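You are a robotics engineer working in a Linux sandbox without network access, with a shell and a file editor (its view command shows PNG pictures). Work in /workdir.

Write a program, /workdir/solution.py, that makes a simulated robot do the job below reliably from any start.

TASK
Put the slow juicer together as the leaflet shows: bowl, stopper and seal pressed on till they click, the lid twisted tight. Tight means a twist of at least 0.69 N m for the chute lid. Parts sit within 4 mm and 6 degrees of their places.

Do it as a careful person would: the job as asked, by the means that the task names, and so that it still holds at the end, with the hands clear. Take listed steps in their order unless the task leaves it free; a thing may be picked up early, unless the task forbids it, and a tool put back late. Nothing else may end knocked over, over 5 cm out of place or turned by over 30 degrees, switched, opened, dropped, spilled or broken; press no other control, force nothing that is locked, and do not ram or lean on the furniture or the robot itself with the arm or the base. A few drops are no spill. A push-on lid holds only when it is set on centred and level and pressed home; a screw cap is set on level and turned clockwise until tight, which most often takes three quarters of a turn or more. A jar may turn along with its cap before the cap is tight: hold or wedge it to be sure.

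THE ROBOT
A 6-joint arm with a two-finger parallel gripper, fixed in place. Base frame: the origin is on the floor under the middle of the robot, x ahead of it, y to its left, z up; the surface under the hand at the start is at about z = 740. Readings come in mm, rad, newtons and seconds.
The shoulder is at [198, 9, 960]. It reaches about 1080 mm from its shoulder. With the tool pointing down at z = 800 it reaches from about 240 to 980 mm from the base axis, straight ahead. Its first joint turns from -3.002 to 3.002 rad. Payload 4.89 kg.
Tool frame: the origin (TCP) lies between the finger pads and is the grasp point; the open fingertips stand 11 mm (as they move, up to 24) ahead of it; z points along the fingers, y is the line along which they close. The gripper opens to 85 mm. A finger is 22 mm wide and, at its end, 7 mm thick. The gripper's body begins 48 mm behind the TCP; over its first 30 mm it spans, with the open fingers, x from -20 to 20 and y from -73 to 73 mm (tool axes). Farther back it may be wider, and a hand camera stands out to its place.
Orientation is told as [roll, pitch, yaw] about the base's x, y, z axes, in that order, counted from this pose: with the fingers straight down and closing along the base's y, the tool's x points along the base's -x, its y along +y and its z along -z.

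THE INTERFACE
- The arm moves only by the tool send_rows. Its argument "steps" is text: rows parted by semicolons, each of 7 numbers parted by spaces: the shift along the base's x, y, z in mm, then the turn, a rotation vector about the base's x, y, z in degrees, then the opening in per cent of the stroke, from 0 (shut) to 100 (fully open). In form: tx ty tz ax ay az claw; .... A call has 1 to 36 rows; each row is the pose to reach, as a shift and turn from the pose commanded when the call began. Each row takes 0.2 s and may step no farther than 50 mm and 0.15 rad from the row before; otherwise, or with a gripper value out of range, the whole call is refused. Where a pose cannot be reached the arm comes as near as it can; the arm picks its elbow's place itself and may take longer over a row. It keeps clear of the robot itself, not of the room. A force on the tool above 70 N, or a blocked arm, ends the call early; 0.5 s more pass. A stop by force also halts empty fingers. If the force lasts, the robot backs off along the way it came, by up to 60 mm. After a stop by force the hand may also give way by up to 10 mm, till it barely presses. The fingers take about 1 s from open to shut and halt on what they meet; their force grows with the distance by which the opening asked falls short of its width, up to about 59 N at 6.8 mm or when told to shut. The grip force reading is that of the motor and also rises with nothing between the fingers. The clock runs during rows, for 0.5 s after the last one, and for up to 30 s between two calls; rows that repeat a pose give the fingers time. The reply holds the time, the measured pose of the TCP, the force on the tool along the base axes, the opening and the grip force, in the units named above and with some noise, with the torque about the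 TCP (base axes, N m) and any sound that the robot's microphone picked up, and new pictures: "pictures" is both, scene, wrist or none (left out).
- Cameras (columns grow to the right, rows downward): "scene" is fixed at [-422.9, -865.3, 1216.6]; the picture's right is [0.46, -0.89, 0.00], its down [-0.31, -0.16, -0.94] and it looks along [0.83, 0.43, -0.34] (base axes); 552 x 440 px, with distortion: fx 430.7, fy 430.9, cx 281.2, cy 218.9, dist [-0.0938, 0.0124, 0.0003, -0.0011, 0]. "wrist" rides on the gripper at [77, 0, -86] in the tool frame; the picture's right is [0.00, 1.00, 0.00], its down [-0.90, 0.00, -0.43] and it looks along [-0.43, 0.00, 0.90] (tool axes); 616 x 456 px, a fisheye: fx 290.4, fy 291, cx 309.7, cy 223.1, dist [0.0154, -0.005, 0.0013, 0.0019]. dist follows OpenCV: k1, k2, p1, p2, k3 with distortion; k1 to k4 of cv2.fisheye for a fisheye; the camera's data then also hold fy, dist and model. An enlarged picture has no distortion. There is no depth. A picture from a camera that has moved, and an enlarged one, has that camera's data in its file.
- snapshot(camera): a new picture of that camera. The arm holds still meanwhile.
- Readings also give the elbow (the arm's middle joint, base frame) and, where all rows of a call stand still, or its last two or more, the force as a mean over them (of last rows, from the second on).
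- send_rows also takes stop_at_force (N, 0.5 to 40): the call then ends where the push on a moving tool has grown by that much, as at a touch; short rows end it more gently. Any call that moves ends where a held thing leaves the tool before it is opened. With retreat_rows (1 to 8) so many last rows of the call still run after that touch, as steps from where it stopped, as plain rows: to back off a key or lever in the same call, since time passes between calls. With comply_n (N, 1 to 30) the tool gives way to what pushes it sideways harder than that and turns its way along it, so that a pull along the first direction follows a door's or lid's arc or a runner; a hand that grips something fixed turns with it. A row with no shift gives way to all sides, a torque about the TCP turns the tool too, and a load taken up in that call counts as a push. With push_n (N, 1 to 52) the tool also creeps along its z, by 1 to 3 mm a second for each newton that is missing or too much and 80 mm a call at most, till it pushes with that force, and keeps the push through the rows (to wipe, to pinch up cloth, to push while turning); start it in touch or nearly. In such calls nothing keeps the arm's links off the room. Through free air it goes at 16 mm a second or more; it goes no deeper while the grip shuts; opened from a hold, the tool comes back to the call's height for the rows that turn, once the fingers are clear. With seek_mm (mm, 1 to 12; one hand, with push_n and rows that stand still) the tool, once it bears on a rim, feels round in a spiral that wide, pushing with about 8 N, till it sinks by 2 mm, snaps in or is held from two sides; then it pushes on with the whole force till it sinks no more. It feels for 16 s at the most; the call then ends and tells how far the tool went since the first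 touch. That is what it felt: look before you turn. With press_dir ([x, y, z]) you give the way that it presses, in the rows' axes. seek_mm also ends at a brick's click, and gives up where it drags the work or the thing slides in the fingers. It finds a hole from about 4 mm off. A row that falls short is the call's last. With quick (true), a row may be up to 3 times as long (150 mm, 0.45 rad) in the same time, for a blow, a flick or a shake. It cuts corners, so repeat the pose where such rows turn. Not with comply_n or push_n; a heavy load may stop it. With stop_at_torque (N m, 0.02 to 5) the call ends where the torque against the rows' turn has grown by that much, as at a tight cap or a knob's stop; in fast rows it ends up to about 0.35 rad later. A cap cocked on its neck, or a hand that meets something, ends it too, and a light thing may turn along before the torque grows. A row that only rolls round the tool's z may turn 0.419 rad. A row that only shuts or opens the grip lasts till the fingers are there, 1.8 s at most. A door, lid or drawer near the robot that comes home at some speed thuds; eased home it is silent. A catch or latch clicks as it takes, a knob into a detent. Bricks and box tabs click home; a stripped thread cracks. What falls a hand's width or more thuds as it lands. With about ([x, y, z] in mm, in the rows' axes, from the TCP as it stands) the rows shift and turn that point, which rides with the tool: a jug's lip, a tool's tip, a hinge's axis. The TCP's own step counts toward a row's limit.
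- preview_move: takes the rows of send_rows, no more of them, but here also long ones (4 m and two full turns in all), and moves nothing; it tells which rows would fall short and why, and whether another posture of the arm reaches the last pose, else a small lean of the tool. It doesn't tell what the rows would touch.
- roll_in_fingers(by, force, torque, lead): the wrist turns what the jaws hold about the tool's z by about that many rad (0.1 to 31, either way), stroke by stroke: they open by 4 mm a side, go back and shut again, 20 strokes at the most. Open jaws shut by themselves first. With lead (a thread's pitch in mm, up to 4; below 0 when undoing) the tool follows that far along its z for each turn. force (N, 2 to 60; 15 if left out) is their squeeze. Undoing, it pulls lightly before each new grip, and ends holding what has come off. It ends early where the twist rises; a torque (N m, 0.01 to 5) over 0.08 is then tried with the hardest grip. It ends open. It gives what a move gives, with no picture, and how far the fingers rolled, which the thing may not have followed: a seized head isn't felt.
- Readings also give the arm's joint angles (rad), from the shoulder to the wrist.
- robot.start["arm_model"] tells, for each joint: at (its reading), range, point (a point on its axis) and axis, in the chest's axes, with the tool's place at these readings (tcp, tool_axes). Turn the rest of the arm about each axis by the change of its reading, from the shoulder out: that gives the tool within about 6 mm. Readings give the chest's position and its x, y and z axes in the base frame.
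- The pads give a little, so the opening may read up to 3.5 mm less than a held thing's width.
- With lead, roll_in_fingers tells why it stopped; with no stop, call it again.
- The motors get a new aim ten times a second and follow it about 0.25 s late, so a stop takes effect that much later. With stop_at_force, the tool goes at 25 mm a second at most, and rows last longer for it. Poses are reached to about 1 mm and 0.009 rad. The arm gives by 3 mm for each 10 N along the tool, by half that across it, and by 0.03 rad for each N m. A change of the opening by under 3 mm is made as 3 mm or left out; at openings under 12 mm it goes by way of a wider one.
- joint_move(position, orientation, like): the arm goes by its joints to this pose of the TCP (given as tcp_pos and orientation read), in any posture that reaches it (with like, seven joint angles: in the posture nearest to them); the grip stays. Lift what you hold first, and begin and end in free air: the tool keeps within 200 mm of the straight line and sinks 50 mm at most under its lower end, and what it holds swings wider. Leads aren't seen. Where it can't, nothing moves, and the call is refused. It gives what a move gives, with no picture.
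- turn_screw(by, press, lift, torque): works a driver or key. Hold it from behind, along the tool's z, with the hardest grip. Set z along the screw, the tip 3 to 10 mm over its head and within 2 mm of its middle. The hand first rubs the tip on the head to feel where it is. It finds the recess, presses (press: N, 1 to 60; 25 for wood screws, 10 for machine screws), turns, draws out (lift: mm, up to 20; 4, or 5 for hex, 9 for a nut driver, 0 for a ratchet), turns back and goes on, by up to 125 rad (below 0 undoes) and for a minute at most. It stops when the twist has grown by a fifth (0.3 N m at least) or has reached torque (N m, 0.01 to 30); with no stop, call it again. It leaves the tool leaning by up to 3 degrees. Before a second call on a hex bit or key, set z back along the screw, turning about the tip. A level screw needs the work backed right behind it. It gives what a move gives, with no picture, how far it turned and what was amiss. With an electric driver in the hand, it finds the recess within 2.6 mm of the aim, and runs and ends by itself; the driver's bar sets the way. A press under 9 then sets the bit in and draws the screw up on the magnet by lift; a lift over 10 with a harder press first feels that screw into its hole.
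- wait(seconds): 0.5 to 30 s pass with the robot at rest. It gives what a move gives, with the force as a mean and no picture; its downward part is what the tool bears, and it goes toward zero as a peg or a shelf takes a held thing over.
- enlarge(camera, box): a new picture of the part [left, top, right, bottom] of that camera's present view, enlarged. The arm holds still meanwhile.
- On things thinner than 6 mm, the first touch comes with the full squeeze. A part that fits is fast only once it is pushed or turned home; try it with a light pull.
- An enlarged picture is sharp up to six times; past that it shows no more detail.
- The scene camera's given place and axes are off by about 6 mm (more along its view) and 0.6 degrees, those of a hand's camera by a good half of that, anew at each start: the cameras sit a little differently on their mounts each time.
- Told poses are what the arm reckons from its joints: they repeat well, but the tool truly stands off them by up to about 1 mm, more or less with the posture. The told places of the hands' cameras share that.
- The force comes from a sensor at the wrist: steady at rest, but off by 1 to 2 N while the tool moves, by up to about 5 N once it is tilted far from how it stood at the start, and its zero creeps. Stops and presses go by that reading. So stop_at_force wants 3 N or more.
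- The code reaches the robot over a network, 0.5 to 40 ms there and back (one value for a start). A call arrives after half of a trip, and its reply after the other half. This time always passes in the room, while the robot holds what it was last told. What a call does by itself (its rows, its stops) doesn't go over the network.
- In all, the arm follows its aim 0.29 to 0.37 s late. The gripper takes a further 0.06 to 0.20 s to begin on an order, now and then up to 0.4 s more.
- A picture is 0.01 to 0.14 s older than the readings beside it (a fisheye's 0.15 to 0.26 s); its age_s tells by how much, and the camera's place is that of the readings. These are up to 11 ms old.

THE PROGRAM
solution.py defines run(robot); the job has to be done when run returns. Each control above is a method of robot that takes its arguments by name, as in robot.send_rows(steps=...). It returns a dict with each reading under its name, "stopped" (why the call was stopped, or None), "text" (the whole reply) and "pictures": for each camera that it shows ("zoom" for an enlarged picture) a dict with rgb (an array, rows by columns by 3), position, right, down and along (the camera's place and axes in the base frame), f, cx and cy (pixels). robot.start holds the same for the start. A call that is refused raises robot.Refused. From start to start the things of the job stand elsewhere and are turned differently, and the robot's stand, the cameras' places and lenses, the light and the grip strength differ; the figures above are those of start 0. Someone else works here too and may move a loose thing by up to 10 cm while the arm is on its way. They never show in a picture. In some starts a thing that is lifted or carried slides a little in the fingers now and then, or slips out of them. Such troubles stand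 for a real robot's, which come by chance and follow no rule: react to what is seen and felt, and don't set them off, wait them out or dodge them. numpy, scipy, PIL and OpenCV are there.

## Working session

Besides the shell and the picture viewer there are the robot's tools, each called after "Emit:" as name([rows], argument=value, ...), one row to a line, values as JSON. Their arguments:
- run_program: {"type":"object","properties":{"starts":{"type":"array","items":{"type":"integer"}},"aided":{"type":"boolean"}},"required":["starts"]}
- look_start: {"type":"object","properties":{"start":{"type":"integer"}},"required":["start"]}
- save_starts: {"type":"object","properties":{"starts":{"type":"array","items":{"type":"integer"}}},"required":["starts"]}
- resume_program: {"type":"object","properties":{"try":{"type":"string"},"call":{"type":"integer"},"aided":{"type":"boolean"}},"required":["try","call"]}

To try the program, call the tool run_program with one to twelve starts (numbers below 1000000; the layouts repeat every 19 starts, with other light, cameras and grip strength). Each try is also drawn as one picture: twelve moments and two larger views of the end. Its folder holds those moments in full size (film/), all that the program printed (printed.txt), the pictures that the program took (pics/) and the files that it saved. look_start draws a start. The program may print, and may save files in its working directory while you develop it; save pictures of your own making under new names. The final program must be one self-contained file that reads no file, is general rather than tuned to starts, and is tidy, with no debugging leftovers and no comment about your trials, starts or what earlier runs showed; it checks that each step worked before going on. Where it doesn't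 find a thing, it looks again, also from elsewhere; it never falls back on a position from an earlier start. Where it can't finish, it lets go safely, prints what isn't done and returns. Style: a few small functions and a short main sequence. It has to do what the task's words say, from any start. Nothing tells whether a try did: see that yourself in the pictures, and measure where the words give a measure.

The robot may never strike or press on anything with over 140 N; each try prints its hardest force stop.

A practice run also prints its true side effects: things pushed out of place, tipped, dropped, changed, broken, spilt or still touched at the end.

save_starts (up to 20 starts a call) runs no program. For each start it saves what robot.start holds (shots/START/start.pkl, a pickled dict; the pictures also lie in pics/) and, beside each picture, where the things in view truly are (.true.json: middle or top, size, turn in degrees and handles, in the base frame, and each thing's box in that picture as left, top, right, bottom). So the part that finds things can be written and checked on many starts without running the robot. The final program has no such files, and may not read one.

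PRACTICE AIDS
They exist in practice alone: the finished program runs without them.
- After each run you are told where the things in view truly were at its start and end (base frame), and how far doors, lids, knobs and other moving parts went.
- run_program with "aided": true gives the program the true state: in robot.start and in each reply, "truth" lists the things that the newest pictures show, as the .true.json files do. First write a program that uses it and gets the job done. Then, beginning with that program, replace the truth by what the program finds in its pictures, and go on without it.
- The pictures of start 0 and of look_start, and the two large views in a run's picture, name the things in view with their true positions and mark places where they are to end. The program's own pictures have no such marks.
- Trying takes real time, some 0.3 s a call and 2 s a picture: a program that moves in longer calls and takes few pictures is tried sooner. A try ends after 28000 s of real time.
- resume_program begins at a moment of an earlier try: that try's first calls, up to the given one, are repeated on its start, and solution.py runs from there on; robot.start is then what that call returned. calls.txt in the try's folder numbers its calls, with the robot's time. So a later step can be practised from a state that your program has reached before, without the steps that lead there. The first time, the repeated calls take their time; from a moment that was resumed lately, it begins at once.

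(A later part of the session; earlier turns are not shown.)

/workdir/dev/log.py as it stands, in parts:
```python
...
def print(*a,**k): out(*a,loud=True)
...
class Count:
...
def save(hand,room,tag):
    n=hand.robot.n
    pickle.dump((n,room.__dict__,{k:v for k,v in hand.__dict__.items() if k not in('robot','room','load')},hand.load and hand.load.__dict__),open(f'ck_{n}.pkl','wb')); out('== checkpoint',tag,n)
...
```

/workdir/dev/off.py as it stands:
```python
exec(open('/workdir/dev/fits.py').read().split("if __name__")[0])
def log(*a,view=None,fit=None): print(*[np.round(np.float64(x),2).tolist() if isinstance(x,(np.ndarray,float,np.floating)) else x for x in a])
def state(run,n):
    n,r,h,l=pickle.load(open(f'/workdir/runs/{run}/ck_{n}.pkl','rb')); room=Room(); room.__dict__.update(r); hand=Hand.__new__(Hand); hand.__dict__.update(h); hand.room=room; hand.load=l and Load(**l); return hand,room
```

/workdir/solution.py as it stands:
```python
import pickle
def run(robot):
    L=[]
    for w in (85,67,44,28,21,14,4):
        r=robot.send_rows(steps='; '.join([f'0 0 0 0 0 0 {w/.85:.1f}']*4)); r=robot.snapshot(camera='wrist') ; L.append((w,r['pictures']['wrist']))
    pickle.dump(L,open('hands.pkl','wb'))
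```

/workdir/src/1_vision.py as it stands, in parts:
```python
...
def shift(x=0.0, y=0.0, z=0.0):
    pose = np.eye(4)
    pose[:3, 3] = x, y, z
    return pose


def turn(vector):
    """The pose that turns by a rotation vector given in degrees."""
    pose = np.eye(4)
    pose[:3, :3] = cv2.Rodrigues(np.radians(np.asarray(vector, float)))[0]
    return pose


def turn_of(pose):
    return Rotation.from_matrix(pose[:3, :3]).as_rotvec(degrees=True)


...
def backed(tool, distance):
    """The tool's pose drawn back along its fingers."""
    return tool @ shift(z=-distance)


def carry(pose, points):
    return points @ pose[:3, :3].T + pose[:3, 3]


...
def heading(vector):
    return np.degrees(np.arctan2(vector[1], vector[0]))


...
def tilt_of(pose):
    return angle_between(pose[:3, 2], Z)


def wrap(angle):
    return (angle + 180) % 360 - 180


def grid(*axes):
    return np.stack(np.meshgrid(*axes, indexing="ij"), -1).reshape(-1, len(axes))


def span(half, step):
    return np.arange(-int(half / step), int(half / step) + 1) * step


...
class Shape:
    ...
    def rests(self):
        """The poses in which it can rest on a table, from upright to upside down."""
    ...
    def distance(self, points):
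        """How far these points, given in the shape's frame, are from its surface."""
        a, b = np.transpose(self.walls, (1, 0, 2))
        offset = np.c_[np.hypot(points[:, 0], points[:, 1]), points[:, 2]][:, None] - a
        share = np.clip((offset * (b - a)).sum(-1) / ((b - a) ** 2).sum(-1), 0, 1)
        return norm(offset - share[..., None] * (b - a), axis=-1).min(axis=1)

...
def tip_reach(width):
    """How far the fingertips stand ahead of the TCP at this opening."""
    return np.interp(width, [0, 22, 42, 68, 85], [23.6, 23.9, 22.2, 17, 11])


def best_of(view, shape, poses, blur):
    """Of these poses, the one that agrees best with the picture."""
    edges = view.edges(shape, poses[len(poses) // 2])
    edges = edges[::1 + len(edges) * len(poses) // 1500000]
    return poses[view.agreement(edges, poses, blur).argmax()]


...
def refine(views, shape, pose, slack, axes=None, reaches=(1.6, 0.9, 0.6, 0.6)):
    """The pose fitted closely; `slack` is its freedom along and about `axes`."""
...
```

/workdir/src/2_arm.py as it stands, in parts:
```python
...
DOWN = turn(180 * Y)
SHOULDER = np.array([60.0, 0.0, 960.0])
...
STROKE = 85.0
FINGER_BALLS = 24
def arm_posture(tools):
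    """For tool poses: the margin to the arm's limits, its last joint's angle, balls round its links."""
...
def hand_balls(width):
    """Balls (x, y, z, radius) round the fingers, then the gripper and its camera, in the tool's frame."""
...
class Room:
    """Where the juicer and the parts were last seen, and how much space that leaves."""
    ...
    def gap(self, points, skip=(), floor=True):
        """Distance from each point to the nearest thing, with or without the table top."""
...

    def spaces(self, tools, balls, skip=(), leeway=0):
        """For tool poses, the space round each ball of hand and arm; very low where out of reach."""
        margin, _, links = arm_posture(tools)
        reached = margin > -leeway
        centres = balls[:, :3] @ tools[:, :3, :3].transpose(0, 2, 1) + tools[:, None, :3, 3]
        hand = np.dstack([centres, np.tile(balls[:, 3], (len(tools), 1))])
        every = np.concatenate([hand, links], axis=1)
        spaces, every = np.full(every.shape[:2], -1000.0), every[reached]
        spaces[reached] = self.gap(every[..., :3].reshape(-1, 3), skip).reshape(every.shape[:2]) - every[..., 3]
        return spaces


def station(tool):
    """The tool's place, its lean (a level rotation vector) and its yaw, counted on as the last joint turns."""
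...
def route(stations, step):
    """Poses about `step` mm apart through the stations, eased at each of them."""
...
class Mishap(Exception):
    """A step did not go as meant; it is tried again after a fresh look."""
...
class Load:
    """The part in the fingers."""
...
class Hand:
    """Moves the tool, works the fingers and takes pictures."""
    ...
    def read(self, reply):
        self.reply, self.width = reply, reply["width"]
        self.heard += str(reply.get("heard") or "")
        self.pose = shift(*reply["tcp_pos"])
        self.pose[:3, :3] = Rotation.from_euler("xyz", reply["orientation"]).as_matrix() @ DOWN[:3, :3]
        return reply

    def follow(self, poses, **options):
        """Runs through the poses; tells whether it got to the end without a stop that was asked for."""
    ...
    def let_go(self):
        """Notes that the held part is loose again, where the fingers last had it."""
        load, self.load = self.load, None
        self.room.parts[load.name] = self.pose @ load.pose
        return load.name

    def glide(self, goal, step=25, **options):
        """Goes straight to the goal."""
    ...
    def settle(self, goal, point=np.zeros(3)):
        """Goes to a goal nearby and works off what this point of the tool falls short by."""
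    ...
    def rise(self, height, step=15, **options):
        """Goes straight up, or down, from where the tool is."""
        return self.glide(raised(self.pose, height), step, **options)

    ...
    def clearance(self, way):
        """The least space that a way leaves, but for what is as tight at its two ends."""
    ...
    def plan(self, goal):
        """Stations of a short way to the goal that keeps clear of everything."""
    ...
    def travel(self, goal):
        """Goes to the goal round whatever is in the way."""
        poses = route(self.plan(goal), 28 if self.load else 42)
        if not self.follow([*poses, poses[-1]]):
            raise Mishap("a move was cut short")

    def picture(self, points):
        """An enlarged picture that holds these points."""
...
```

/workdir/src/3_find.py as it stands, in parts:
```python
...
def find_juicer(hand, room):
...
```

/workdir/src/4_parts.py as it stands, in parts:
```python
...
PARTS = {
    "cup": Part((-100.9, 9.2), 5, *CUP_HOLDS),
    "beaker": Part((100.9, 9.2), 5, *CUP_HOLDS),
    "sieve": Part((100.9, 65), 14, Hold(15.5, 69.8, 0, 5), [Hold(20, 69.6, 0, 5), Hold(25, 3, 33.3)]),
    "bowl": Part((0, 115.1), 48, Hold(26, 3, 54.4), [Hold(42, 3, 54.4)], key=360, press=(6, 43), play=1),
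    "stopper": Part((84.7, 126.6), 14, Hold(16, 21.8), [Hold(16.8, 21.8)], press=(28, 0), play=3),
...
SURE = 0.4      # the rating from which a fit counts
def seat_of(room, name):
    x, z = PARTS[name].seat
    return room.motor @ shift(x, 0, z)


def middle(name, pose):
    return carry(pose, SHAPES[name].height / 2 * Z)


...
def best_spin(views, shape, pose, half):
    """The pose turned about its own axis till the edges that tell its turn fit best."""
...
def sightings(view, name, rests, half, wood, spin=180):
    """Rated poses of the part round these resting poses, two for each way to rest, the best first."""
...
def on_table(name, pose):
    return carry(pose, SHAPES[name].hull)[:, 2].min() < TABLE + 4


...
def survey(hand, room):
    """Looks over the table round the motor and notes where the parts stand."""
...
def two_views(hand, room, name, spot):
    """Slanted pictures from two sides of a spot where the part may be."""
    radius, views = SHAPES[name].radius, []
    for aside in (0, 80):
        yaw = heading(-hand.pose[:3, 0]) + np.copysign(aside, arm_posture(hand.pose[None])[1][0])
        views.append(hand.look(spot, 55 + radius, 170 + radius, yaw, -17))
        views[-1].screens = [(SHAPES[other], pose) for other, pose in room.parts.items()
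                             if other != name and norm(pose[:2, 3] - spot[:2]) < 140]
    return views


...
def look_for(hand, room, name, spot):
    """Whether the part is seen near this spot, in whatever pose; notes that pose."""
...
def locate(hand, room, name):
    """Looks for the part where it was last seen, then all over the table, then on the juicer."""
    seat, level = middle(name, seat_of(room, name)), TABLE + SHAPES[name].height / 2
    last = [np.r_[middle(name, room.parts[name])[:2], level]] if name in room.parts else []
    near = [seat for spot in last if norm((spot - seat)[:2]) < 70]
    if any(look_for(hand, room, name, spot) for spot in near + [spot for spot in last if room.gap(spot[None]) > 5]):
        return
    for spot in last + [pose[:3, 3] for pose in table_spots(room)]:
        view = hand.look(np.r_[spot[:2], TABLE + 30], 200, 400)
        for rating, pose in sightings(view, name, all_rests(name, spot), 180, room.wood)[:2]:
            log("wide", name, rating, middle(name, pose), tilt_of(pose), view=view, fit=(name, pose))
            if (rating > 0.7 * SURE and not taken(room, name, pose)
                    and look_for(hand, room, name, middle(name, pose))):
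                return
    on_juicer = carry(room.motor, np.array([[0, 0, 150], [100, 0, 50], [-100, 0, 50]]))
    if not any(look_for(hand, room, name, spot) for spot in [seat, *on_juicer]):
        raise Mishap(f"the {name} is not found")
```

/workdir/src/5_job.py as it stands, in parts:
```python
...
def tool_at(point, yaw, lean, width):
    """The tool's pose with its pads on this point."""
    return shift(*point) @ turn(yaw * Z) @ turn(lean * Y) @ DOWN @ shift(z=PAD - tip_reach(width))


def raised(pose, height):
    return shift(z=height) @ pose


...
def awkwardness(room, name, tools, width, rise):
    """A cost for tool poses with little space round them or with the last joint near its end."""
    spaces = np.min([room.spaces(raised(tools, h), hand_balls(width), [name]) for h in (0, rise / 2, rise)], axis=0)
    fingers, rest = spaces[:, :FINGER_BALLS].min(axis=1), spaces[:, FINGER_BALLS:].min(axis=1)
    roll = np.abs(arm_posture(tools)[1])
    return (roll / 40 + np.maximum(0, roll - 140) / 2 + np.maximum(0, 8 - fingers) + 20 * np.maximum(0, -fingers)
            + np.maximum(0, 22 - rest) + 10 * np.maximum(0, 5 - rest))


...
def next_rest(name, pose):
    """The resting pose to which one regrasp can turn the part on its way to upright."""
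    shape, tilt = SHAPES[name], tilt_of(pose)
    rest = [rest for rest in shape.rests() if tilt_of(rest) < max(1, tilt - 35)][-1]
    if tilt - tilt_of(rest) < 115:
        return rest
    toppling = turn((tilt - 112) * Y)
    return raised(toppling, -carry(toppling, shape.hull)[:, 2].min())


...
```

```bash
cd /workdir; python3 - <<'E'
p='src/4_parts.py'; s=open(p).read()
a=s.index("    near = [seat for spot"); b=s.index("    for spot in last + [pose")
s=s[:a]+'''    near = [seat for spot in last if norm((spot - seat)[:2]) < 70]
    near += [spot for spot in last if norm((spot - room.motor[:3, 3])[:2]) > 70]
    if any(look_for(hand, room, name, spot) for spot in near):
        return
'''+s[b:]
open(p,'w').write(s)
E
cat > src/5_plan.py <<'E'


# ------------------------------------------------------------ planning grasps

PAD = 4.0           # the point of the pads that bears on a part lies this far behind the fingertips
APPROACH = 70       # from this far the fingers come straight at a part
TOO_AWKWARD = 130


def tool_at(point, yaw, lean, width):
    """The tool's pose with its pads on this point."""
    return backed(shift(*point) @ turn(yaw * Z) @ turn(lean * Y) @ DOWN, tip_reach(width) - PAD)


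def open_for(width):
    return min(STROKE, width + 26)


def let_go_for(width):
    return min(STROKE, width + 14)


def spins(step):
    return np.array([turn(angle * Z) for angle in np.arange(0, 360, step)])


def awkwardness(room, name, tools, width, back=APPROACH):
    """A cost for tool poses with little space round them or with the last joint near its end."""
    balls = hand_balls(width)
    spaces = np.min([room.spaces(backed(tools, share * back), balls, [name]) for share in (0, 0.3, 1)], axis=0)
    fingers, rest = spaces[:, :FINGER_BALLS].min(axis=1), spaces[:, FINGER_BALLS:].min(axis=1)
    roll = np.abs(arm_posture(tools)[1])
    return (roll / 40 + np.maximum(0, roll - 140) / 2 + np.maximum(0, 8 - fingers) + 40 * np.maximum(0, -fingers)
            + np.maximum(0, 22 - rest) + 10 * np.maximum(0, 5 - rest))


def plan_fitting(room, name):
    """The cost, grasp (in the part's frame) and pose at the seat that leave most room to put a part in."""
    part, hold = PARTS[name], PARTS[name].hold
    choices = grid(np.arange(0, 360, 15), np.arange(0, -41, -8), (1, -1) if hold.wall else (0,))
    leans = np.radians(choices[:, 1])
    heights = hold.height + PAD * np.cos(leans) - 11 * np.sin(leans)
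    grasps = np.array([turn(spin * Z) @ tool_at([0, side * hold.wall, height], 0, lean, hold.width)
                       for (spin, lean, side), height in zip(choices, heights)])
    costs = awkwardness(room, name, room.parts[name] @ grasps, open_for(hold.width)) - 0.8 * choices[:, 1]
    if name == "bowl":
        costs += 40 * np.sin(np.radians(choices[:, 0])) ** 4
    seats, plans = seat_of(room, name) @ spins(part.key or 15), []
    for i in np.argsort(costs)[:max(24, 288 // len(seats))]:
        tools, width = seats @ grasps[i], let_go_for(hold.width)
        there = np.maximum(awkwardness(room, name, tools, width),
                           awkwardness(room, name, raised(tools, part.sink + 20), width, 0))
        plans.append((costs[i] + there.min(), grasps[i], seats[there.argmin()]))
    return min(plans, key=lambda plan: plan[0])


def next_rest(name, pose):
    """The resting pose to which one regrasp can turn the part on its way to upright."""
    shape, tilt = SHAPES[name], tilt_of(pose)
    rest = [rest for rest in shape.rests() if tilt_of(rest) < max(1, tilt - 35)][-1]
    if tilt - tilt_of(rest) < 115:
        return rest
    toppling = turn((tilt - 112) * Y)
    return raised(toppling, -carry(toppling, shape.hull)[:, 2].min())


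def turning_grasps(name, before, after):
    """Holds and grasps with which a part can be taken in one pose and set down in the other."""
    for hold, side, split in itertools.product(PARTS[name].turning, (0, 180), span(24, 12)):
        slant = split - (tilt_of(before) + tilt_of(after)) / 2
        leans = np.radians([tilt_of(pose) + slant for pose in (before, after)])
        heights = np.array([carry(pose, hold.height * Z)[2] - TABLE for pose in (before, after)])
        depth = min(12, *(heights - 1 - 11 * np.abs(np.sin(leans))) / np.cos(leans))
        balls = hand_balls(let_go_for(hold.width))
        for flank in {hold.wall, -hold.wall} if depth > 2 and np.abs(leans).max() < 1.3 else ():
            grasp = shift(0, flank, hold.height) @ turn(slant * Y) @ turn(side * Z) @ DOWN
            grasp = backed(grasp, tip_reach(hold.width) - depth)
            if all((SHAPES[name].distance(carry(backed(grasp, back), balls[:, :3])) > balls[:, 3]).all()
                   for back in (0, 8, 16)):
                yield hold, grasp, 15 * (hold != PARTS[name].turning[0]) + abs(split) / 4 + (12 - depth) / 2


def landings(room, name, rest, near):
    """The resting pose at a few open spots of the table near this point, in all turns, with costs."""
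    local = grid(span(300, 20), np.arange(-170, 171, 20), [0])
    spots = carry(room.motor, local)
    space = np.min([room.gap(spots + z * Z, [name], floor=False) for z in (16, 50)], axis=0) - SHAPES[name].radius
    reach = np.abs(norm((spots - SHOULDER)[:, :2], axis=1) - 620)
    costs = (norm((spots - near)[:, :2], axis=1) / 12 + np.maximum(0, 70 - space) / 3 + 5 * np.maximum(0, 15 - space)
             + np.maximum(0, reach - 110) / 5 + np.maximum(0, -90 - local[:, 1]) / 3)
    costs[np.hypot(local[:, 0], local[:, 1]) < 70] = np.inf
    chosen = []
    for _ in range(5):
        chosen.append((spots[costs.argmin()], costs.min()))
        costs[norm(spots - chosen[-1][0], axis=1) < 70] = np.inf
    return (np.vstack([shift(*spot) @ spins(20) @ rest for spot, _ in chosen]),
            np.repeat([cost for _, cost in chosen], len(spins(20))))


def plan_moving(room, name):
    """The cost, hold, grasp and end pose to bring a part nearer to upright, or else into the open."""
    start, plans = room.parts[name], []
    turns = turn(heading(-start[2, :2]) * Z) @ spins(20)
    same = min(SHAPES[name].rests(), key=lambda rest: abs(tilt_of(rest) - tilt_of(start)))
    for rest, detour in ((next_rest(name, start), 0), (same, 60)):
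        ends, end_costs = landings(room, name, rest, middle(name, start))
        if 20 < tilt_of(rest) < 160:
            onward = [awkwardness(room, name, ends @ grasp, open_for(hold.width)) + cost
                      for hold, grasp, cost in turning_grasps(name, ends[0], raised(next_rest(name, rest), TABLE))]
            end_costs += np.min(onward + [np.full(len(ends), 80)], axis=0)
        for hold, grasp, cost in turning_grasps(name, start, ends[0]):
            picks = start @ turns @ grasp
            here = (awkwardness(room, name, picks, let_go_for(hold.width) + 4) + cost
                    - 5 * picks[:, 2, 0] + 60 * picks[:, 2, 1] ** 2)
            if here.min() < TOO_AWKWARD:
                there = awkwardness(room, name, ends @ grasp, let_go_for(hold.width))
                swing = 1.5 * norm(picks[:, None, :3, 1] - (ends @ grasp)[:, :3, 1], axis=2) ** 2
                total = here[:, None] + there + swing + end_costs + detour
                i, j = np.unravel_index(total.argmin(), total.shape)
                plans.append((total[i, j], max(here[i], there[j]), hold, turns[i] @ grasp, ends[j] @ inv(turns[i])))
    return min(plans, key=lambda plan: plan[0])[1:] if plans else (np.inf, None, None, None)
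E
cat > src/6_job.py <<'E'


# ------------------------------------------------------------ taking and placing

def see_again(hand, room, name, half):
    """Fits the part afresh from where the hand is; fails if it is no longer there."""
    pose = room.parts[name]
    points = carry(pose, SHAPES[name].hull)
    view = hand.picture(np.vstack([points + half * way for way in (X, -X, Y, -Y)]))
    view.screens = room.screens(name, pose[:3, 3])
    rating, seen = sightings(view, name, [pose], half, room.wood, spin=2 * half)[0]
    log("see", name, rating, seen[:3, 3] - pose[:3, 3], norm(turn_of(seen @ inv(pose))), view=view, fit=(name, seen))
    if rating < 0.7 * SURE or norm(turn_of(seen @ inv(pose))) > half:
        raise Mishap(f"the {name} is not where it was")
    room.parts[name] = seen


def view_of_load(hand, room):
    """A picture of the held part, and the frame of the pads that hold it."""
    points = carry(hand.pose @ hand.load.pose, SHAPES[hand.load.name].hull)
    view = hand.picture(np.vstack([points + 8 * way for way in (X, -X, Y, -Y, -Z)]))
    view.screens = room.screens(hand.load.name, points.mean(axis=0))
    return view, view.hand[0] @ shift(z=tip_reach(hand.width) - 2 * PAD)


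def in_the_pads(view, shape, pose, pads):
    """Fits a held part closely."""
    slack = [1, 1, 1, 0.7, 1, 0.5]
    pose = best_spin([view], shape, refine([view], shape, pose, slack, pads, (2.5, 1.5)), 25)
    return refine([view], shape, pose, slack, pads, (1.2, 0.8, 0.6))


def note_grip(hand, room, hold):
    """Measures the part that was just gripped and still rests; a soft one is squashed by the grip."""
    load, shape = hand.load, SHAPES[hand.load.name]
    view, pads = view_of_load(hand, room)
    tool = view.hand[0]
    expected = tool @ np.diag([1, min(1, hand.width / hold.width) if load.name == "seal" else 1, 1, 1]) @ load.pose
    level = refine([view], shape, expected, [2, 2, 0, 0.1, 0.1, 0.5], reaches=(2.5, 1.5, 0.9, 0.6))
    fit = in_the_pads(view, shape, level, pads)
    load.pose = inv(tool) @ level @ inv(expected) @ tool @ load.pose
    load.fit, load.rating = inv(tool) @ fit, view.rating(shape, fit, room.wood)
    log("gripped", load.name, load.rating, level[:3, 3] - expected[:3, 3], fit[:3, 3] - level[:3, 3], hand.width, hand.reply["finger_force"], view=view, fit=(load.name, fit))
    if load.rating < 0.4 * SURE or hand.width < (0.5 if load.name == "seal" else 0.8) * hold.width - 1:
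        hand.let_go()
        hand.fingers(open_for(hold.width))
        raise Mishap(f"the fingers have missed the {load.name}")


def gauge(hand, room):
    """Measures whether the part has slid in the fingers, and by how much."""
    load, shape = hand.load, SHAPES[hand.load.name]
    view, pads = view_of_load(hand, room)
    tool = view.hand[0]
    unmoved = tool @ load.fit
    slides = np.array([shift(x, 0, z) @ turn(a * Y) for x, z, a in grid(span(9, 1.5), span(15, 1.5), span(18, 2))])
    rough = best_of(view, shape, pads @ slides @ inv(pads) @ unmoved, 0.8)
    fits = [unmoved, in_the_pads(view, shape, unmoved, pads), in_the_pads(view, shape, rough, pads)]
    ratings = np.array([view.rating(shape, fit, room.wood) for fit in fits])
    best = np.argmax(ratings - [0, 0.04, 0.09])
    pose = inv(tool) @ fits[best] @ inv(load.fit) @ load.pose
    log("gauge", load.name, ratings, int(best), pose[:3, 3] - load.pose[:3, 3], turn_of(pose @ inv(load.pose)), hand.width, view=view, fit=(load.name, fits[best]))
    if ratings[best] < 0.4 * load.rating:
        raise Mishap(f"the {load.name} has shifted in the fingers")
    load.pose, load.fit = pose, inv(tool) @ fits[best]


def lift_clear(hand, room):
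    """Lifts the held part straight up till it is free of what stands round it."""
    heights = np.arange(25, 95, 5)
    spaces = room.spaces(np.array([raised(hand.pose, h) for h in heights]), hand.balls(), leeway=7).min(axis=1)
    hand.rise(heights[np.minimum(spaces, 14).argmax()])


def take(hand, room, name, hold, grasp, opening):
    """Grips the part, after two last looks on the way in, and lifts it."""
    hand.opening = opening
    hand.travel(backed(room.parts[name] @ grasp, APPROACH))
    see_again(hand, room, name, 14)
    hand.settle(backed(room.parts[name] @ grasp, APPROACH))
    if not hand.glide(backed(hand.pose, -APPROACH), 6, stop_at_force=6):
        raise Mishap(f"the fingers met something at the {name}")
    see_again(hand, room, name, 5)
    hand.settle(room.parts[name] @ grasp)
    hand.fingers(hold.width - hold.squeeze)
    source = room.parts.pop(name)
    hand.load = Load(name, inv(hand.pose) @ source, hand.width, source)
    note_grip(hand, room, hold)
    lift_clear(hand, room)
    gauge(hand, room)


def release(hand):
    """Opens the fingers where the part now rests and draws them off."""
    width = hand.load.width
    hand.let_go()
    hand.fingers(let_go_for(width))
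    hand.glide(backed(hand.pose, APPROACH), 15)


def height_over(hand, target):
    return (hand.pose @ hand.load.pose)[2, 3] - target[2, 3]


def touch_down(hand, target, height):
    """From this height over its target, lowers the held part till it touches."""
    hand.settle(raised(target @ inv(hand.load.pose), height), hand.load.pose[:3, 3])
    hand.rise(-height - 6, 4, stop_at_force=5)
    log("lowered", carry(inv(target), (hand.pose @ hand.load.pose)[:3, 3]), hand.reply["contact_force"], bool(hand.reply["stopped"]))


def lower(hand, room, target, sink, aside=np.zeros(3)):
    """Carries the held part over its target, measures it in the fingers and lowers it."""
    hand.travel(shift(*aside) @ raised(target @ inv(hand.load.pose), sink + 15))
    gauge(hand, room)
    touch_down(hand, target, sink + 6)


def work_in(hand, room, seat):
    """Gets a part that has come to rest above its seat all the way down: by feel, then from above again."""
    part = PARTS[hand.load.name]

    def is_in():
        return -4 < height_over(hand, seat) < 3 + part.play
    for tries in range(4):
        if is_in():
            return
        if tries % 2:
            hand.rise(part.sink + 15 - height_over(hand, seat))
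            gauge(hand, room)
            touch_down(hand, seat, part.sink + 6)
        else:
            hand.follow([hand.pose] * 3, push_n=9, seek_mm=3, press_dir=[0, 0, -1])
            gauge(hand, room)
            log("felt", carry(inv(seat), (hand.pose @ hand.load.pose)[:3, 3]), hand.reply["contact_force"], hand.reply["ft_torque"])
    if not is_in():
        raise Mishap(f"the {hand.load.name} does not go in")


def move_over(hand, room, name, helping=False):
    """Turns a part toward upright or sets it in the open; if it is hemmed in, moves its neighbour."""
    cost, hold, grasp, end = plan_moving(room, name)
    log("turning", name, cost, hold and list(hold), *([station(room.parts[name] @ grasp)[3:], station(end @ grasp)[3:], tilt_of(room.parts[name]), tilt_of(end), middle(name, end) - middle(name, room.parts[name])] if hold else []))
    if cost < TOO_AWKWARD:
        take(hand, room, name, hold, grasp, min(STROKE, let_go_for(hold.width) + 4))
        lower(hand, room, end, 4)
        release(hand)
        return locate(hand, room, name)
    gaps = {other: SHAPES[other].distance(carry(inv(pose) @ room.parts[name], SHAPES[name].hull)).min()
            for other, pose in room.parts.items() if other != name and on_table(other, pose)}
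    if helping or min(gaps.values(), default=99) > 60:
        raise Mishap(f"there is no room to take the {name}")
    neighbour = min(gaps, key=gaps.get)
    locate(hand, room, neighbour)
    move_over(hand, room, neighbour, helping=True)
    locate(hand, room, name)


def put_in(hand, room, name):
    """Stands the part up if need be, carries it to its seat and lets go of it there."""
    part = PARTS[name]
    for _ in range(6):
        cost, grasp, seat = plan_fitting(room, name) if tilt_of(room.parts[name]) < 30 else (np.inf, None, None)
        if cost < TOO_AWKWARD:
            log("plan", name, cost, station(room.parts[name] @ grasp)[3:], station(seat @ grasp)[3:])
            take(hand, room, name, part.hold, grasp, open_for(part.hold.width))
            lower(hand, room, seat, part.sink, -14 * (name == "cup") * room.motor[:3, 0])
            work_in(hand, room, seat)
            return release(hand)
        move_over(hand, room, name)
    raise Mishap(f"the {name} does not stand up")


def recover(hand, room):
    """After a mishap: sets down on the table what is still held, and draws the hand back."""
    for _ in range(4):
        with suppress(Mishap, hand.robot.Refused):
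            if not hand.load:
                return hand.glide(backed(hand.pose, 45), 6, stop_at_force=10)
            name, grasp, rest = hand.load.name, inv(hand.load.pose), hand.load.source.copy()
            rest[:3, 3] -= [*middle(name, rest)[:2], carry(rest, SHAPES[name].hull)[:, 2].min()]
            ends, costs = landings(room, name, rest, hand.load.source[:3, 3])
            end = ends[(costs + awkwardness(room, name, ends @ grasp, let_go_for(hand.width))).argmin()]
            lift_clear(hand, room)
            hand.travel(raised(end @ grasp, 40))
            hand.rise(-55, 5, stop_at_force=5)
            return release(hand)
    if hand.load:
        hand.rise(TABLE - hand.pose[2, 3], 5, stop_at_force=5)
        release(hand)


# ------------------------------------------------------------------ fastening

TIGHT = 1.0     # N m; the lid is turned till it takes this twist, well over the 0.69 asked


def press_home(hand, room, name):
    """Presses on the part with the fingertips, harder and harder, till it clicks and stays."""
    height, opening = PARTS[name].press
    face, yaws = carry(seat_of(room, name), (height + PAD) * Z), span(180, 15)
    tools = np.array([tool_at(face, heading(-hand.pose[:3, 0]) + yaw, 0, opening) for yaw in yaws])
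    tool = tools[(awkwardness(room, name, tools, opening) + np.abs(yaws) / 30).argmin()]
    hand.fingers(opening)
    hand.travel(raised(tool, 60))
    for _ in range(2):
        hand.settle(raised(tool, 60))
        hand.rise(-65, 5, stop_at_force=5)
        hand.heard = ""
        for force in (12, 20, 28, 36, 44, 52, 52):
            hand.follow([hand.pose] * 6, push_n=force)
            log("push", force, hand.pose[2, 3] - tool[2, 3], hand.reply["contact_force"], hand.reply["ft_torque"], hand.width, hand.reply["finger_force"])
            if "snap" in hand.heard:
                break
        hand.rise(65)
        if hand.heard.rfind("snap") > hand.heard.rfind("pop"):
            return
    raise Mishap(f"the {name} does not click")


def twist_tight(hand, room):
    """Grips the lid's chute, the fingertips bearing on its top, and turns it clockwise to its stop."""
    width = PARTS["lid"].hold.width
    top = carry(seat_of(room, "lid"), (47.5 + PAD) * Z)
    tools = np.array([tool_at(top, yaw, 0, width) for yaw in span(180, 10)])
    strokes = [awkwardness(room, "lid", tools @ turn(a * Z), let_go_for(width)) for a in (0, 75, 150)]
    tool = tools[(np.sum(strokes, axis=0) + 1000 * (arm_posture(tools)[1] > 0)).argmin()]
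    hand.opening = let_go_for(width)
    hand.travel(raised(tool, 65))
    hand.settle(raised(tool, 65))
    if not hand.rise(-60, 6, stop_at_force=6):
        raise Mishap("the fingers met something at the lid")
    hand.settle(raised(tool, 1))
    zero, twist, turned, push = hand.reply["ft_torque"][2], 0, 0, 5
    hand.fingers(0)
    while twist < TIGHT and turned < 150:
        step = np.clip((0.7 - twist) / 0.045, 1.5, 12)
        hand.follow([hand.pose @ turn(step * share * Z) for share in (0.4, 0.8, 1, 1)], push_n=push)
        twist, turned = hand.reply["ft_torque"][2] - zero, turned + step
        push = 25 if twist > 0.25 else push
        log("twist", turned, twist, hand.pose[:3, 3] - tool[:3, 3], hand.reply["contact_force"], hand.width)
    hand.follow([hand.pose @ turn(-1.5 * Z)] * 3, push_n=2)
    hand.fingers(let_go_for(width))
    hand.rise(65)
    if twist < TIGHT:
        raise Mishap("the lid does not come tight")


# ------------------------------------------------------------------- the job

def sits(room, name, play=0.0):
    """Whether the part was last seen at its seat, or at most `play` above it."""
    off, key = inv(seat_of(room, name)) @ room.parts[name], PARTS[name].key
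    spin = abs(wrap(heading(off[:3, 0]) * 360 / key)) * key / 360 if key else 0
    return (norm(off[:2, 3]) < 3.2 + play / 8 and -3 < off[2, 3] < 3 + play
            and max(tilt_of(off), spin) < 4.5 + play / 2)


def check(hand, room, name, play=0.0):
    """Looks at the part's seat and fails unless the part sits there."""
    locate(hand, room, name)
    if not sits(room, name, play):
        raise Mishap(f"the {name} does not sit in its place")


def install(hand, room, name):
    """Puts one part in and makes it fast, trying again after a mishap."""
    part = PARTS[name]
    for tries in range(8):
        try:
            if tries or name not in room.parts:
                locate(hand, room, name)
            if not sits(room, name, part.play):
                put_in(hand, room, name)
                check(hand, room, name, part.play)
            if part.press:
                press_home(hand, room, name)
            elif name == "lid":
                twist_tight(hand, room)
            return part.play and check(hand, room, name)
        except (Mishap, hand.robot.Refused) as mishap:
            print(f"{name}: {mishap}")
            save(hand, room, "mishap")
            recover(hand, room)
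            if "not found" in str(mishap): break
    raise Mishap(f"the {name} could not be put in")
E
rm src/5_job.py
python3 - <<'E'
p='/workdir/src/2_arm.py'; s=open(p).read()
s=s.replace('''    def spaces(self''','''    def screens(self, name, spot):
        """The other parts that may hide something at this spot."""
        return [(SHAPES[other], pose) for other, pose in self.parts.items()
                if other != name and norm(pose[:2, 3] - spot[:2]) < 140]

    def spaces(self''')
open(p,'w').write(s)
p='/workdir/src/4_parts.py'; s=open(p).read()
s=s.replace('''[(SHAPES[other], pose) for other, pose in room.parts.items()
                             if other != name and norm(pose[:2, 3] - spot[:2]) < 140]''','room.screens(name, spot)')
open(p,'w').write(s)
E
cat > dev/e3.py <<'E'
def run(robot):
    robot=Count(robot); room=Room(); hand=Hand(robot,room)
    try:
        find_juicer(hand,room); survey(hand,room); out(room.motor[:3,3],heading(room.motor[:3,0]),sorted(set(PARTS)-set(room.parts))); save(hand,room,'survey')
        for name in PARTS: install(hand,room,name); save(hand,room,name)
        print('ALL DONE')
    except Exception as e: print('FAILED',repr(e)); out(traceback.format_exc())
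E
cat > dev/t3.py <<'E'
exec(open('/workdir/dev/off.py').read())
for run in ('048_start8','048_start7','048_start3'):
    n=min(int(f.split('_')[-1][:-4]) for f in glob.glob(f'/workdir/runs/{run}/ck_*.pkl')); hand,room=state(run,n)
    for name in PARTS:
        t=time.time()
        if name=='stopper':
            for k in range(2):
                c,h,g,e=plan_moving(room,name); log(' turn',c,station(room.parts[name]@g)[3:],station(e@g)[3:],carry(inv(room.motor),middle(name,room.parts[name])),carry(inv(room.motor),middle(name,e)),time.time()-t); room.parts[name]=e
        c,g,seat=plan_fitting(room,name); hold=PARTS[name].hold; src=room.parts.pop(name)
        hand.pose=src@g; hand.width=hold.width; hand.load=Load(name,inv(g),hold.width,src); hand.rise=lambda h:setattr(hand,'pose',raised(hand.pose,h)); lift_clear(hand,room); t1=time.time()
        try: way=hand.plan(raised(seat@g,PARTS[name].sink+15)); log(name,c,station(src@g)[3:],hand.clearance(way),[int(w[2]-740) for w in way],len(route(way,28)),t1-t,time.time()-t1)
        except Mishap as e: print(name,e)
        room.parts[name]=seat
E
python dev/t3.py
```

```text
cup 12.62 [-0.0, -0.0, -15.01] 30.42 [86, 116, 90] 39 0.54 0.05
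beaker 2.26 [-0.0, 0.0, -90.01] 99.0 [86, 176, 176, 90] 46 0.63 0.21
sieve 2.16 [-0.0, -0.0, -75.01] 99.0 [56, 146, 146, 125] 17 0.68 0.11
bowl 5.73 [-0.0, -0.0, -49.09] 27.79 [74, 404, 227] 31 2.45 0.3
 turn 13.2 [44.83, -3.93, -95.01] [-28.92, -34.47, -40.0] [37.07, -186.28, 14.0] [-220.0, -90.0, 10.93] 0.64
 turn 6.77 [28.92, 34.47, -40.0] [-28.93, -34.47, -40.0] [-220.0, -90.0, 10.93] [-220.0, -90.0, 14.0] 1.02
stopper 2.95 [-0.0, -0.0, -30.0] 33.54 [64, 424, 195] 44 1.7 0.27
seal 23.66 [-0.0, -0.0, -30.01] 99.0 [52, 232, 232, 206] 21 0.58 0.15
frame 1.71 [-0.0, -0.0, -75.01] 35.8 [97, 277, 277, 255] 23 0.66 0.3
basket 5.03 [-0.0, -0.0, -60.01] 99.0 [110, 320, 320, 282] 27 0.73 0.34
auger 0.3 [-0.0, -0.0, -46.3] 99.0 [94, 304, 304, 278] 22 1.33 0.28
lid 13.01 [-8.0, -13.86, -30.01] 29.19 [116, 416, 300] 32 0.8 0.45
hopper 0.5 [-0.0, -0.0, -60.01] 99.0 [84, 354, 354, 328] 26 1.08 0.6
pusher 7.85 [-0.0, -0.0, -45.01] 99.0 [123, 423, 423, 372] 27 1.11 0.61
tight 9.69 446 [591.58, -215.19, 826.2] [573.67, -473.53, 830.4]
cup 12.65 [-0.0, -0.0, -15.01] 9.69 [86, 116, 90] 39 0.45 4.01
beaker 2.5 [-0.0, 0.0, -90.01] 32.96 [86, 116, 116, 90] 40 0.55 0.06
sieve 1.79 [-0.0, -0.0, -75.01] 99.0 [56, 146, 146, 125] 17 0.55 0.1
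bowl 6.36 [-0.0, -0.0, -53.3] 30.42 [74, 344, 227] 36 2.16 0.23
 turn 13.33 [40.78, -19.02, -115.01] [-38.97, -22.5, -60.0] [15.71, -147.85, 14.0] [-240.0, -70.0, 10.93] 0.52
 turn 12.64 [38.97, 22.5, -60.0] [-38.97, -22.5, -60.0] [-240.0, -70.0, 10.93] [-240.0, -70.0, 14.0] 0.94
stopper 2.7 [-0.0, -0.0, -40.0] 27.14 [64, 394, 195] 39 1.6 0.23
seal 24.05 [-0.0, -0.0, -75.01] 99.0 [52, 232, 232, 206] 19 0.61 0.14
frame 1.68 [-0.0, -0.0, -75.01] 35.94 [97, 277, 277, 255] 26 0.63 0.31
basket 5.09 [-0.0, -0.0, -75.01] 30.29 [110, 470, 282] 32 0.7 0.43
auger 1.41 [-0.0, -0.0, -56.96] 99.0 [94, 304, 304, 278] 26 1.37 0.28
lid 12.93 [-11.31, -11.31, -45.01] 31.32 [116, 416, 300] 30 0.75 0.4
tight 29.45 93 [668.73, -639.75, 824.14] [464.12, -566.91, 1068.94]
hopper 1.95 [0.0, -0.0, 14.99] 29.45 [84, 126, 334, 366, 328] 30 1.05 2.56
tight 28.32 238 [561.59, -661.02, 864.73] [500.96, -542.52, 1113.53]
pusher 15.27 [7.73, -2.07, 74.99] 28.32 [124, 193, 498, 444, 373] 50 1.16 9.51
tight 11.99 446 [651.2, 267.11, 826.2] [790.1, 71.29, 830.4]
cup 12.7 [0.0, -0.0, 29.89] 11.99 [86, 116, 90] 39 0.53 4.59
beaker 2.43 [-0.0, -0.0, -45.11] 33.81 [86, 206, 90] 43 0.59 0.15
sieve 1.95 [-0.0, -0.0, -30.11] 99.0 [56, 146, 146, 125] 17 0.61 0.11
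bowl 5.7 [0.0, -0.0, 15.63] 25.3 [74, 374, 227] 40 2.47 0.36
 turn 13.57 [45.0, -0.09, -90.11] [-38.97, -22.5, -60.0] [99.09, -99.66, 14.0] [220.0, -90.0, 10.93] 0.71
 turn 7.21 [-0.0, -0.0, -60.0] [-0.0, -0.0, -80.0] [220.0, -90.0, 10.93] [220.0, -90.0, 10.93] 1.37
stopper 769.67 [49.24, 8.68, -80.0] 99.0 [48, 258, 196] 48 2.08 0.23
seal 23.56 [-0.0, -0.0, -0.11] 99.0 [52, 232, 232, 206] 24 0.69 0.18
frame 1.62 [-0.0, -0.0, -45.11] 35.81 [97, 277, 277, 255] 28 0.73 0.36
basket 4.94 [-0.0, -0.0, -30.11] 26.79 [110, 440, 282] 30 0.83 0.46
auger 1.61 [0.0, -0.0, 50.84] 99.0 [94, 304, 304, 278] 33 1.59 0.57
lid 19.48 [6.17, -23.19, 14.89] 33.02 [117, 417, 301] 30 0.86 0.45
tight 27.31 184 [957.81, 15.22, 824.14] [801.4, 12.96, 1068.94]
hopper 8.25 [-0.0, -0.0, -15.11] 27.31 [84, 96, 250, 425, 328] 27 1.16 4.41
tight 99.0 127 [939.05, -172.8, 864.73] [787.3, -28.91, 1113.53]
pusher 7.35 [2.06, -7.73, 14.89] 99.0 [124, 271, 442, 399, 373] 26 1.03 2.46
```

```bash
cd /workdir && ls -la . src dev && wc -l src/* && cat build.sh
```

```text
.:
total 52
drwxr-xr-x 10 agent agent 4096 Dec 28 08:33 .
drwxr-xr-x 22 root  root  4096 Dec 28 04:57 ..
drwxr-xr-x  2 agent agent 4096 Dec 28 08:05 __pycache__
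-rwxr-xr-x  1 agent agent   97 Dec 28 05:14 build.sh
drwxr-xr-x  2 agent agent 4096 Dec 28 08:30 dev
drwxr-xr-x  3 agent agent 4096 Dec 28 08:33 old
drwxr-xr-x  2 agent agent 4096 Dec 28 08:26 pics
drwxr-xr-x 93 agent agent 4096 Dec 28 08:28 runs
drwxr-xr-x 21 agent agent 4096 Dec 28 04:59 shots
-rw-r--r--  1 agent agent  265 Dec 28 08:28 solution.py
drwxr-xr-x  2 agent agent 4096 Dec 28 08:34 src
drwxr-xr-x  3 agent agent 4096 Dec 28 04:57 start0

dev:
total 76
drwxr-xr-x  2 agent agent 4096 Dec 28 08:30 .
drwxr-xr-x 10 agent agent 4096 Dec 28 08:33 ..
-rw-r--r--  1 agent agent 3230 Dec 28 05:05 base.py
-rw-r--r--  1 agent agent  491 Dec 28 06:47 e1.py
-rw-r--r--  1 agent agent  845 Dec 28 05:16 e2.py
-rw-r--r--  1 agent agent  423 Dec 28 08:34 e3.py
-rw-r--r--  1 agent agent  242 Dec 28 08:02 e4.py
-rw-r--r--  1 agent agent  649 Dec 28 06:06 fits.py
-rw-r--r--  1 agent agent  651 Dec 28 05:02 grid.py
-rw-r--r--  1 agent agent 2019 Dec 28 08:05 log.py
-rw-r--r--  1 agent agent 2021 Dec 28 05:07 meas.py
-rw-r--r--  1 agent agent  446 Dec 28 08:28 off.py
-rwxr-xr-x  1 agent agent  153 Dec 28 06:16 quiet.sh
-rw-r--r--  1 agent agent  572 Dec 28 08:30 stat.py
-rw-r--r--  1 agent agent  391 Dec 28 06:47 sv.py
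-rw-r--r--  1 agent agent  380 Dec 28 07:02 t1.py
-rw-r--r--  1 agent agent  750 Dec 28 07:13 t2.py
-rw-r--r--  1 agent agent 1085 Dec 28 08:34 t3.py
-rw-r--r--  1 agent agent 2333 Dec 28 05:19 viz.py

src:
total 84
drwxr-xr-x  2 agent agent  4096 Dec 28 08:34 .
drwxr-xr-x 10 agent agent  4096 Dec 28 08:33 ..
-rw-r--r--  1 agent agent 20108 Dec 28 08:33 1_vision.py
-rw-r--r--  1 agent agent 14341 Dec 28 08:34 2_arm.py
-rw-r--r--  1 agent agent  2905 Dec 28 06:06 3_find.py
-rw-r--r--  1 agent agent 11273 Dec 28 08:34 4_parts.py
-rw-r--r--  1 agent agent  6704 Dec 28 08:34 5_plan.py
-rw-r--r--  1 agent agent 13603 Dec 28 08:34 6_job.py
  438 src/1_vision.py
  290 src/2_arm.py
   55 src/3_find.py
  220 src/4_parts.py
  121 src/5_plan.py
  286 src/6_job.py
 1410 total
#!/bin/bash
cd /workdir; cat src/[1-9]*.py "$@" > solution.py; python3 -m py_compile solution.py
```

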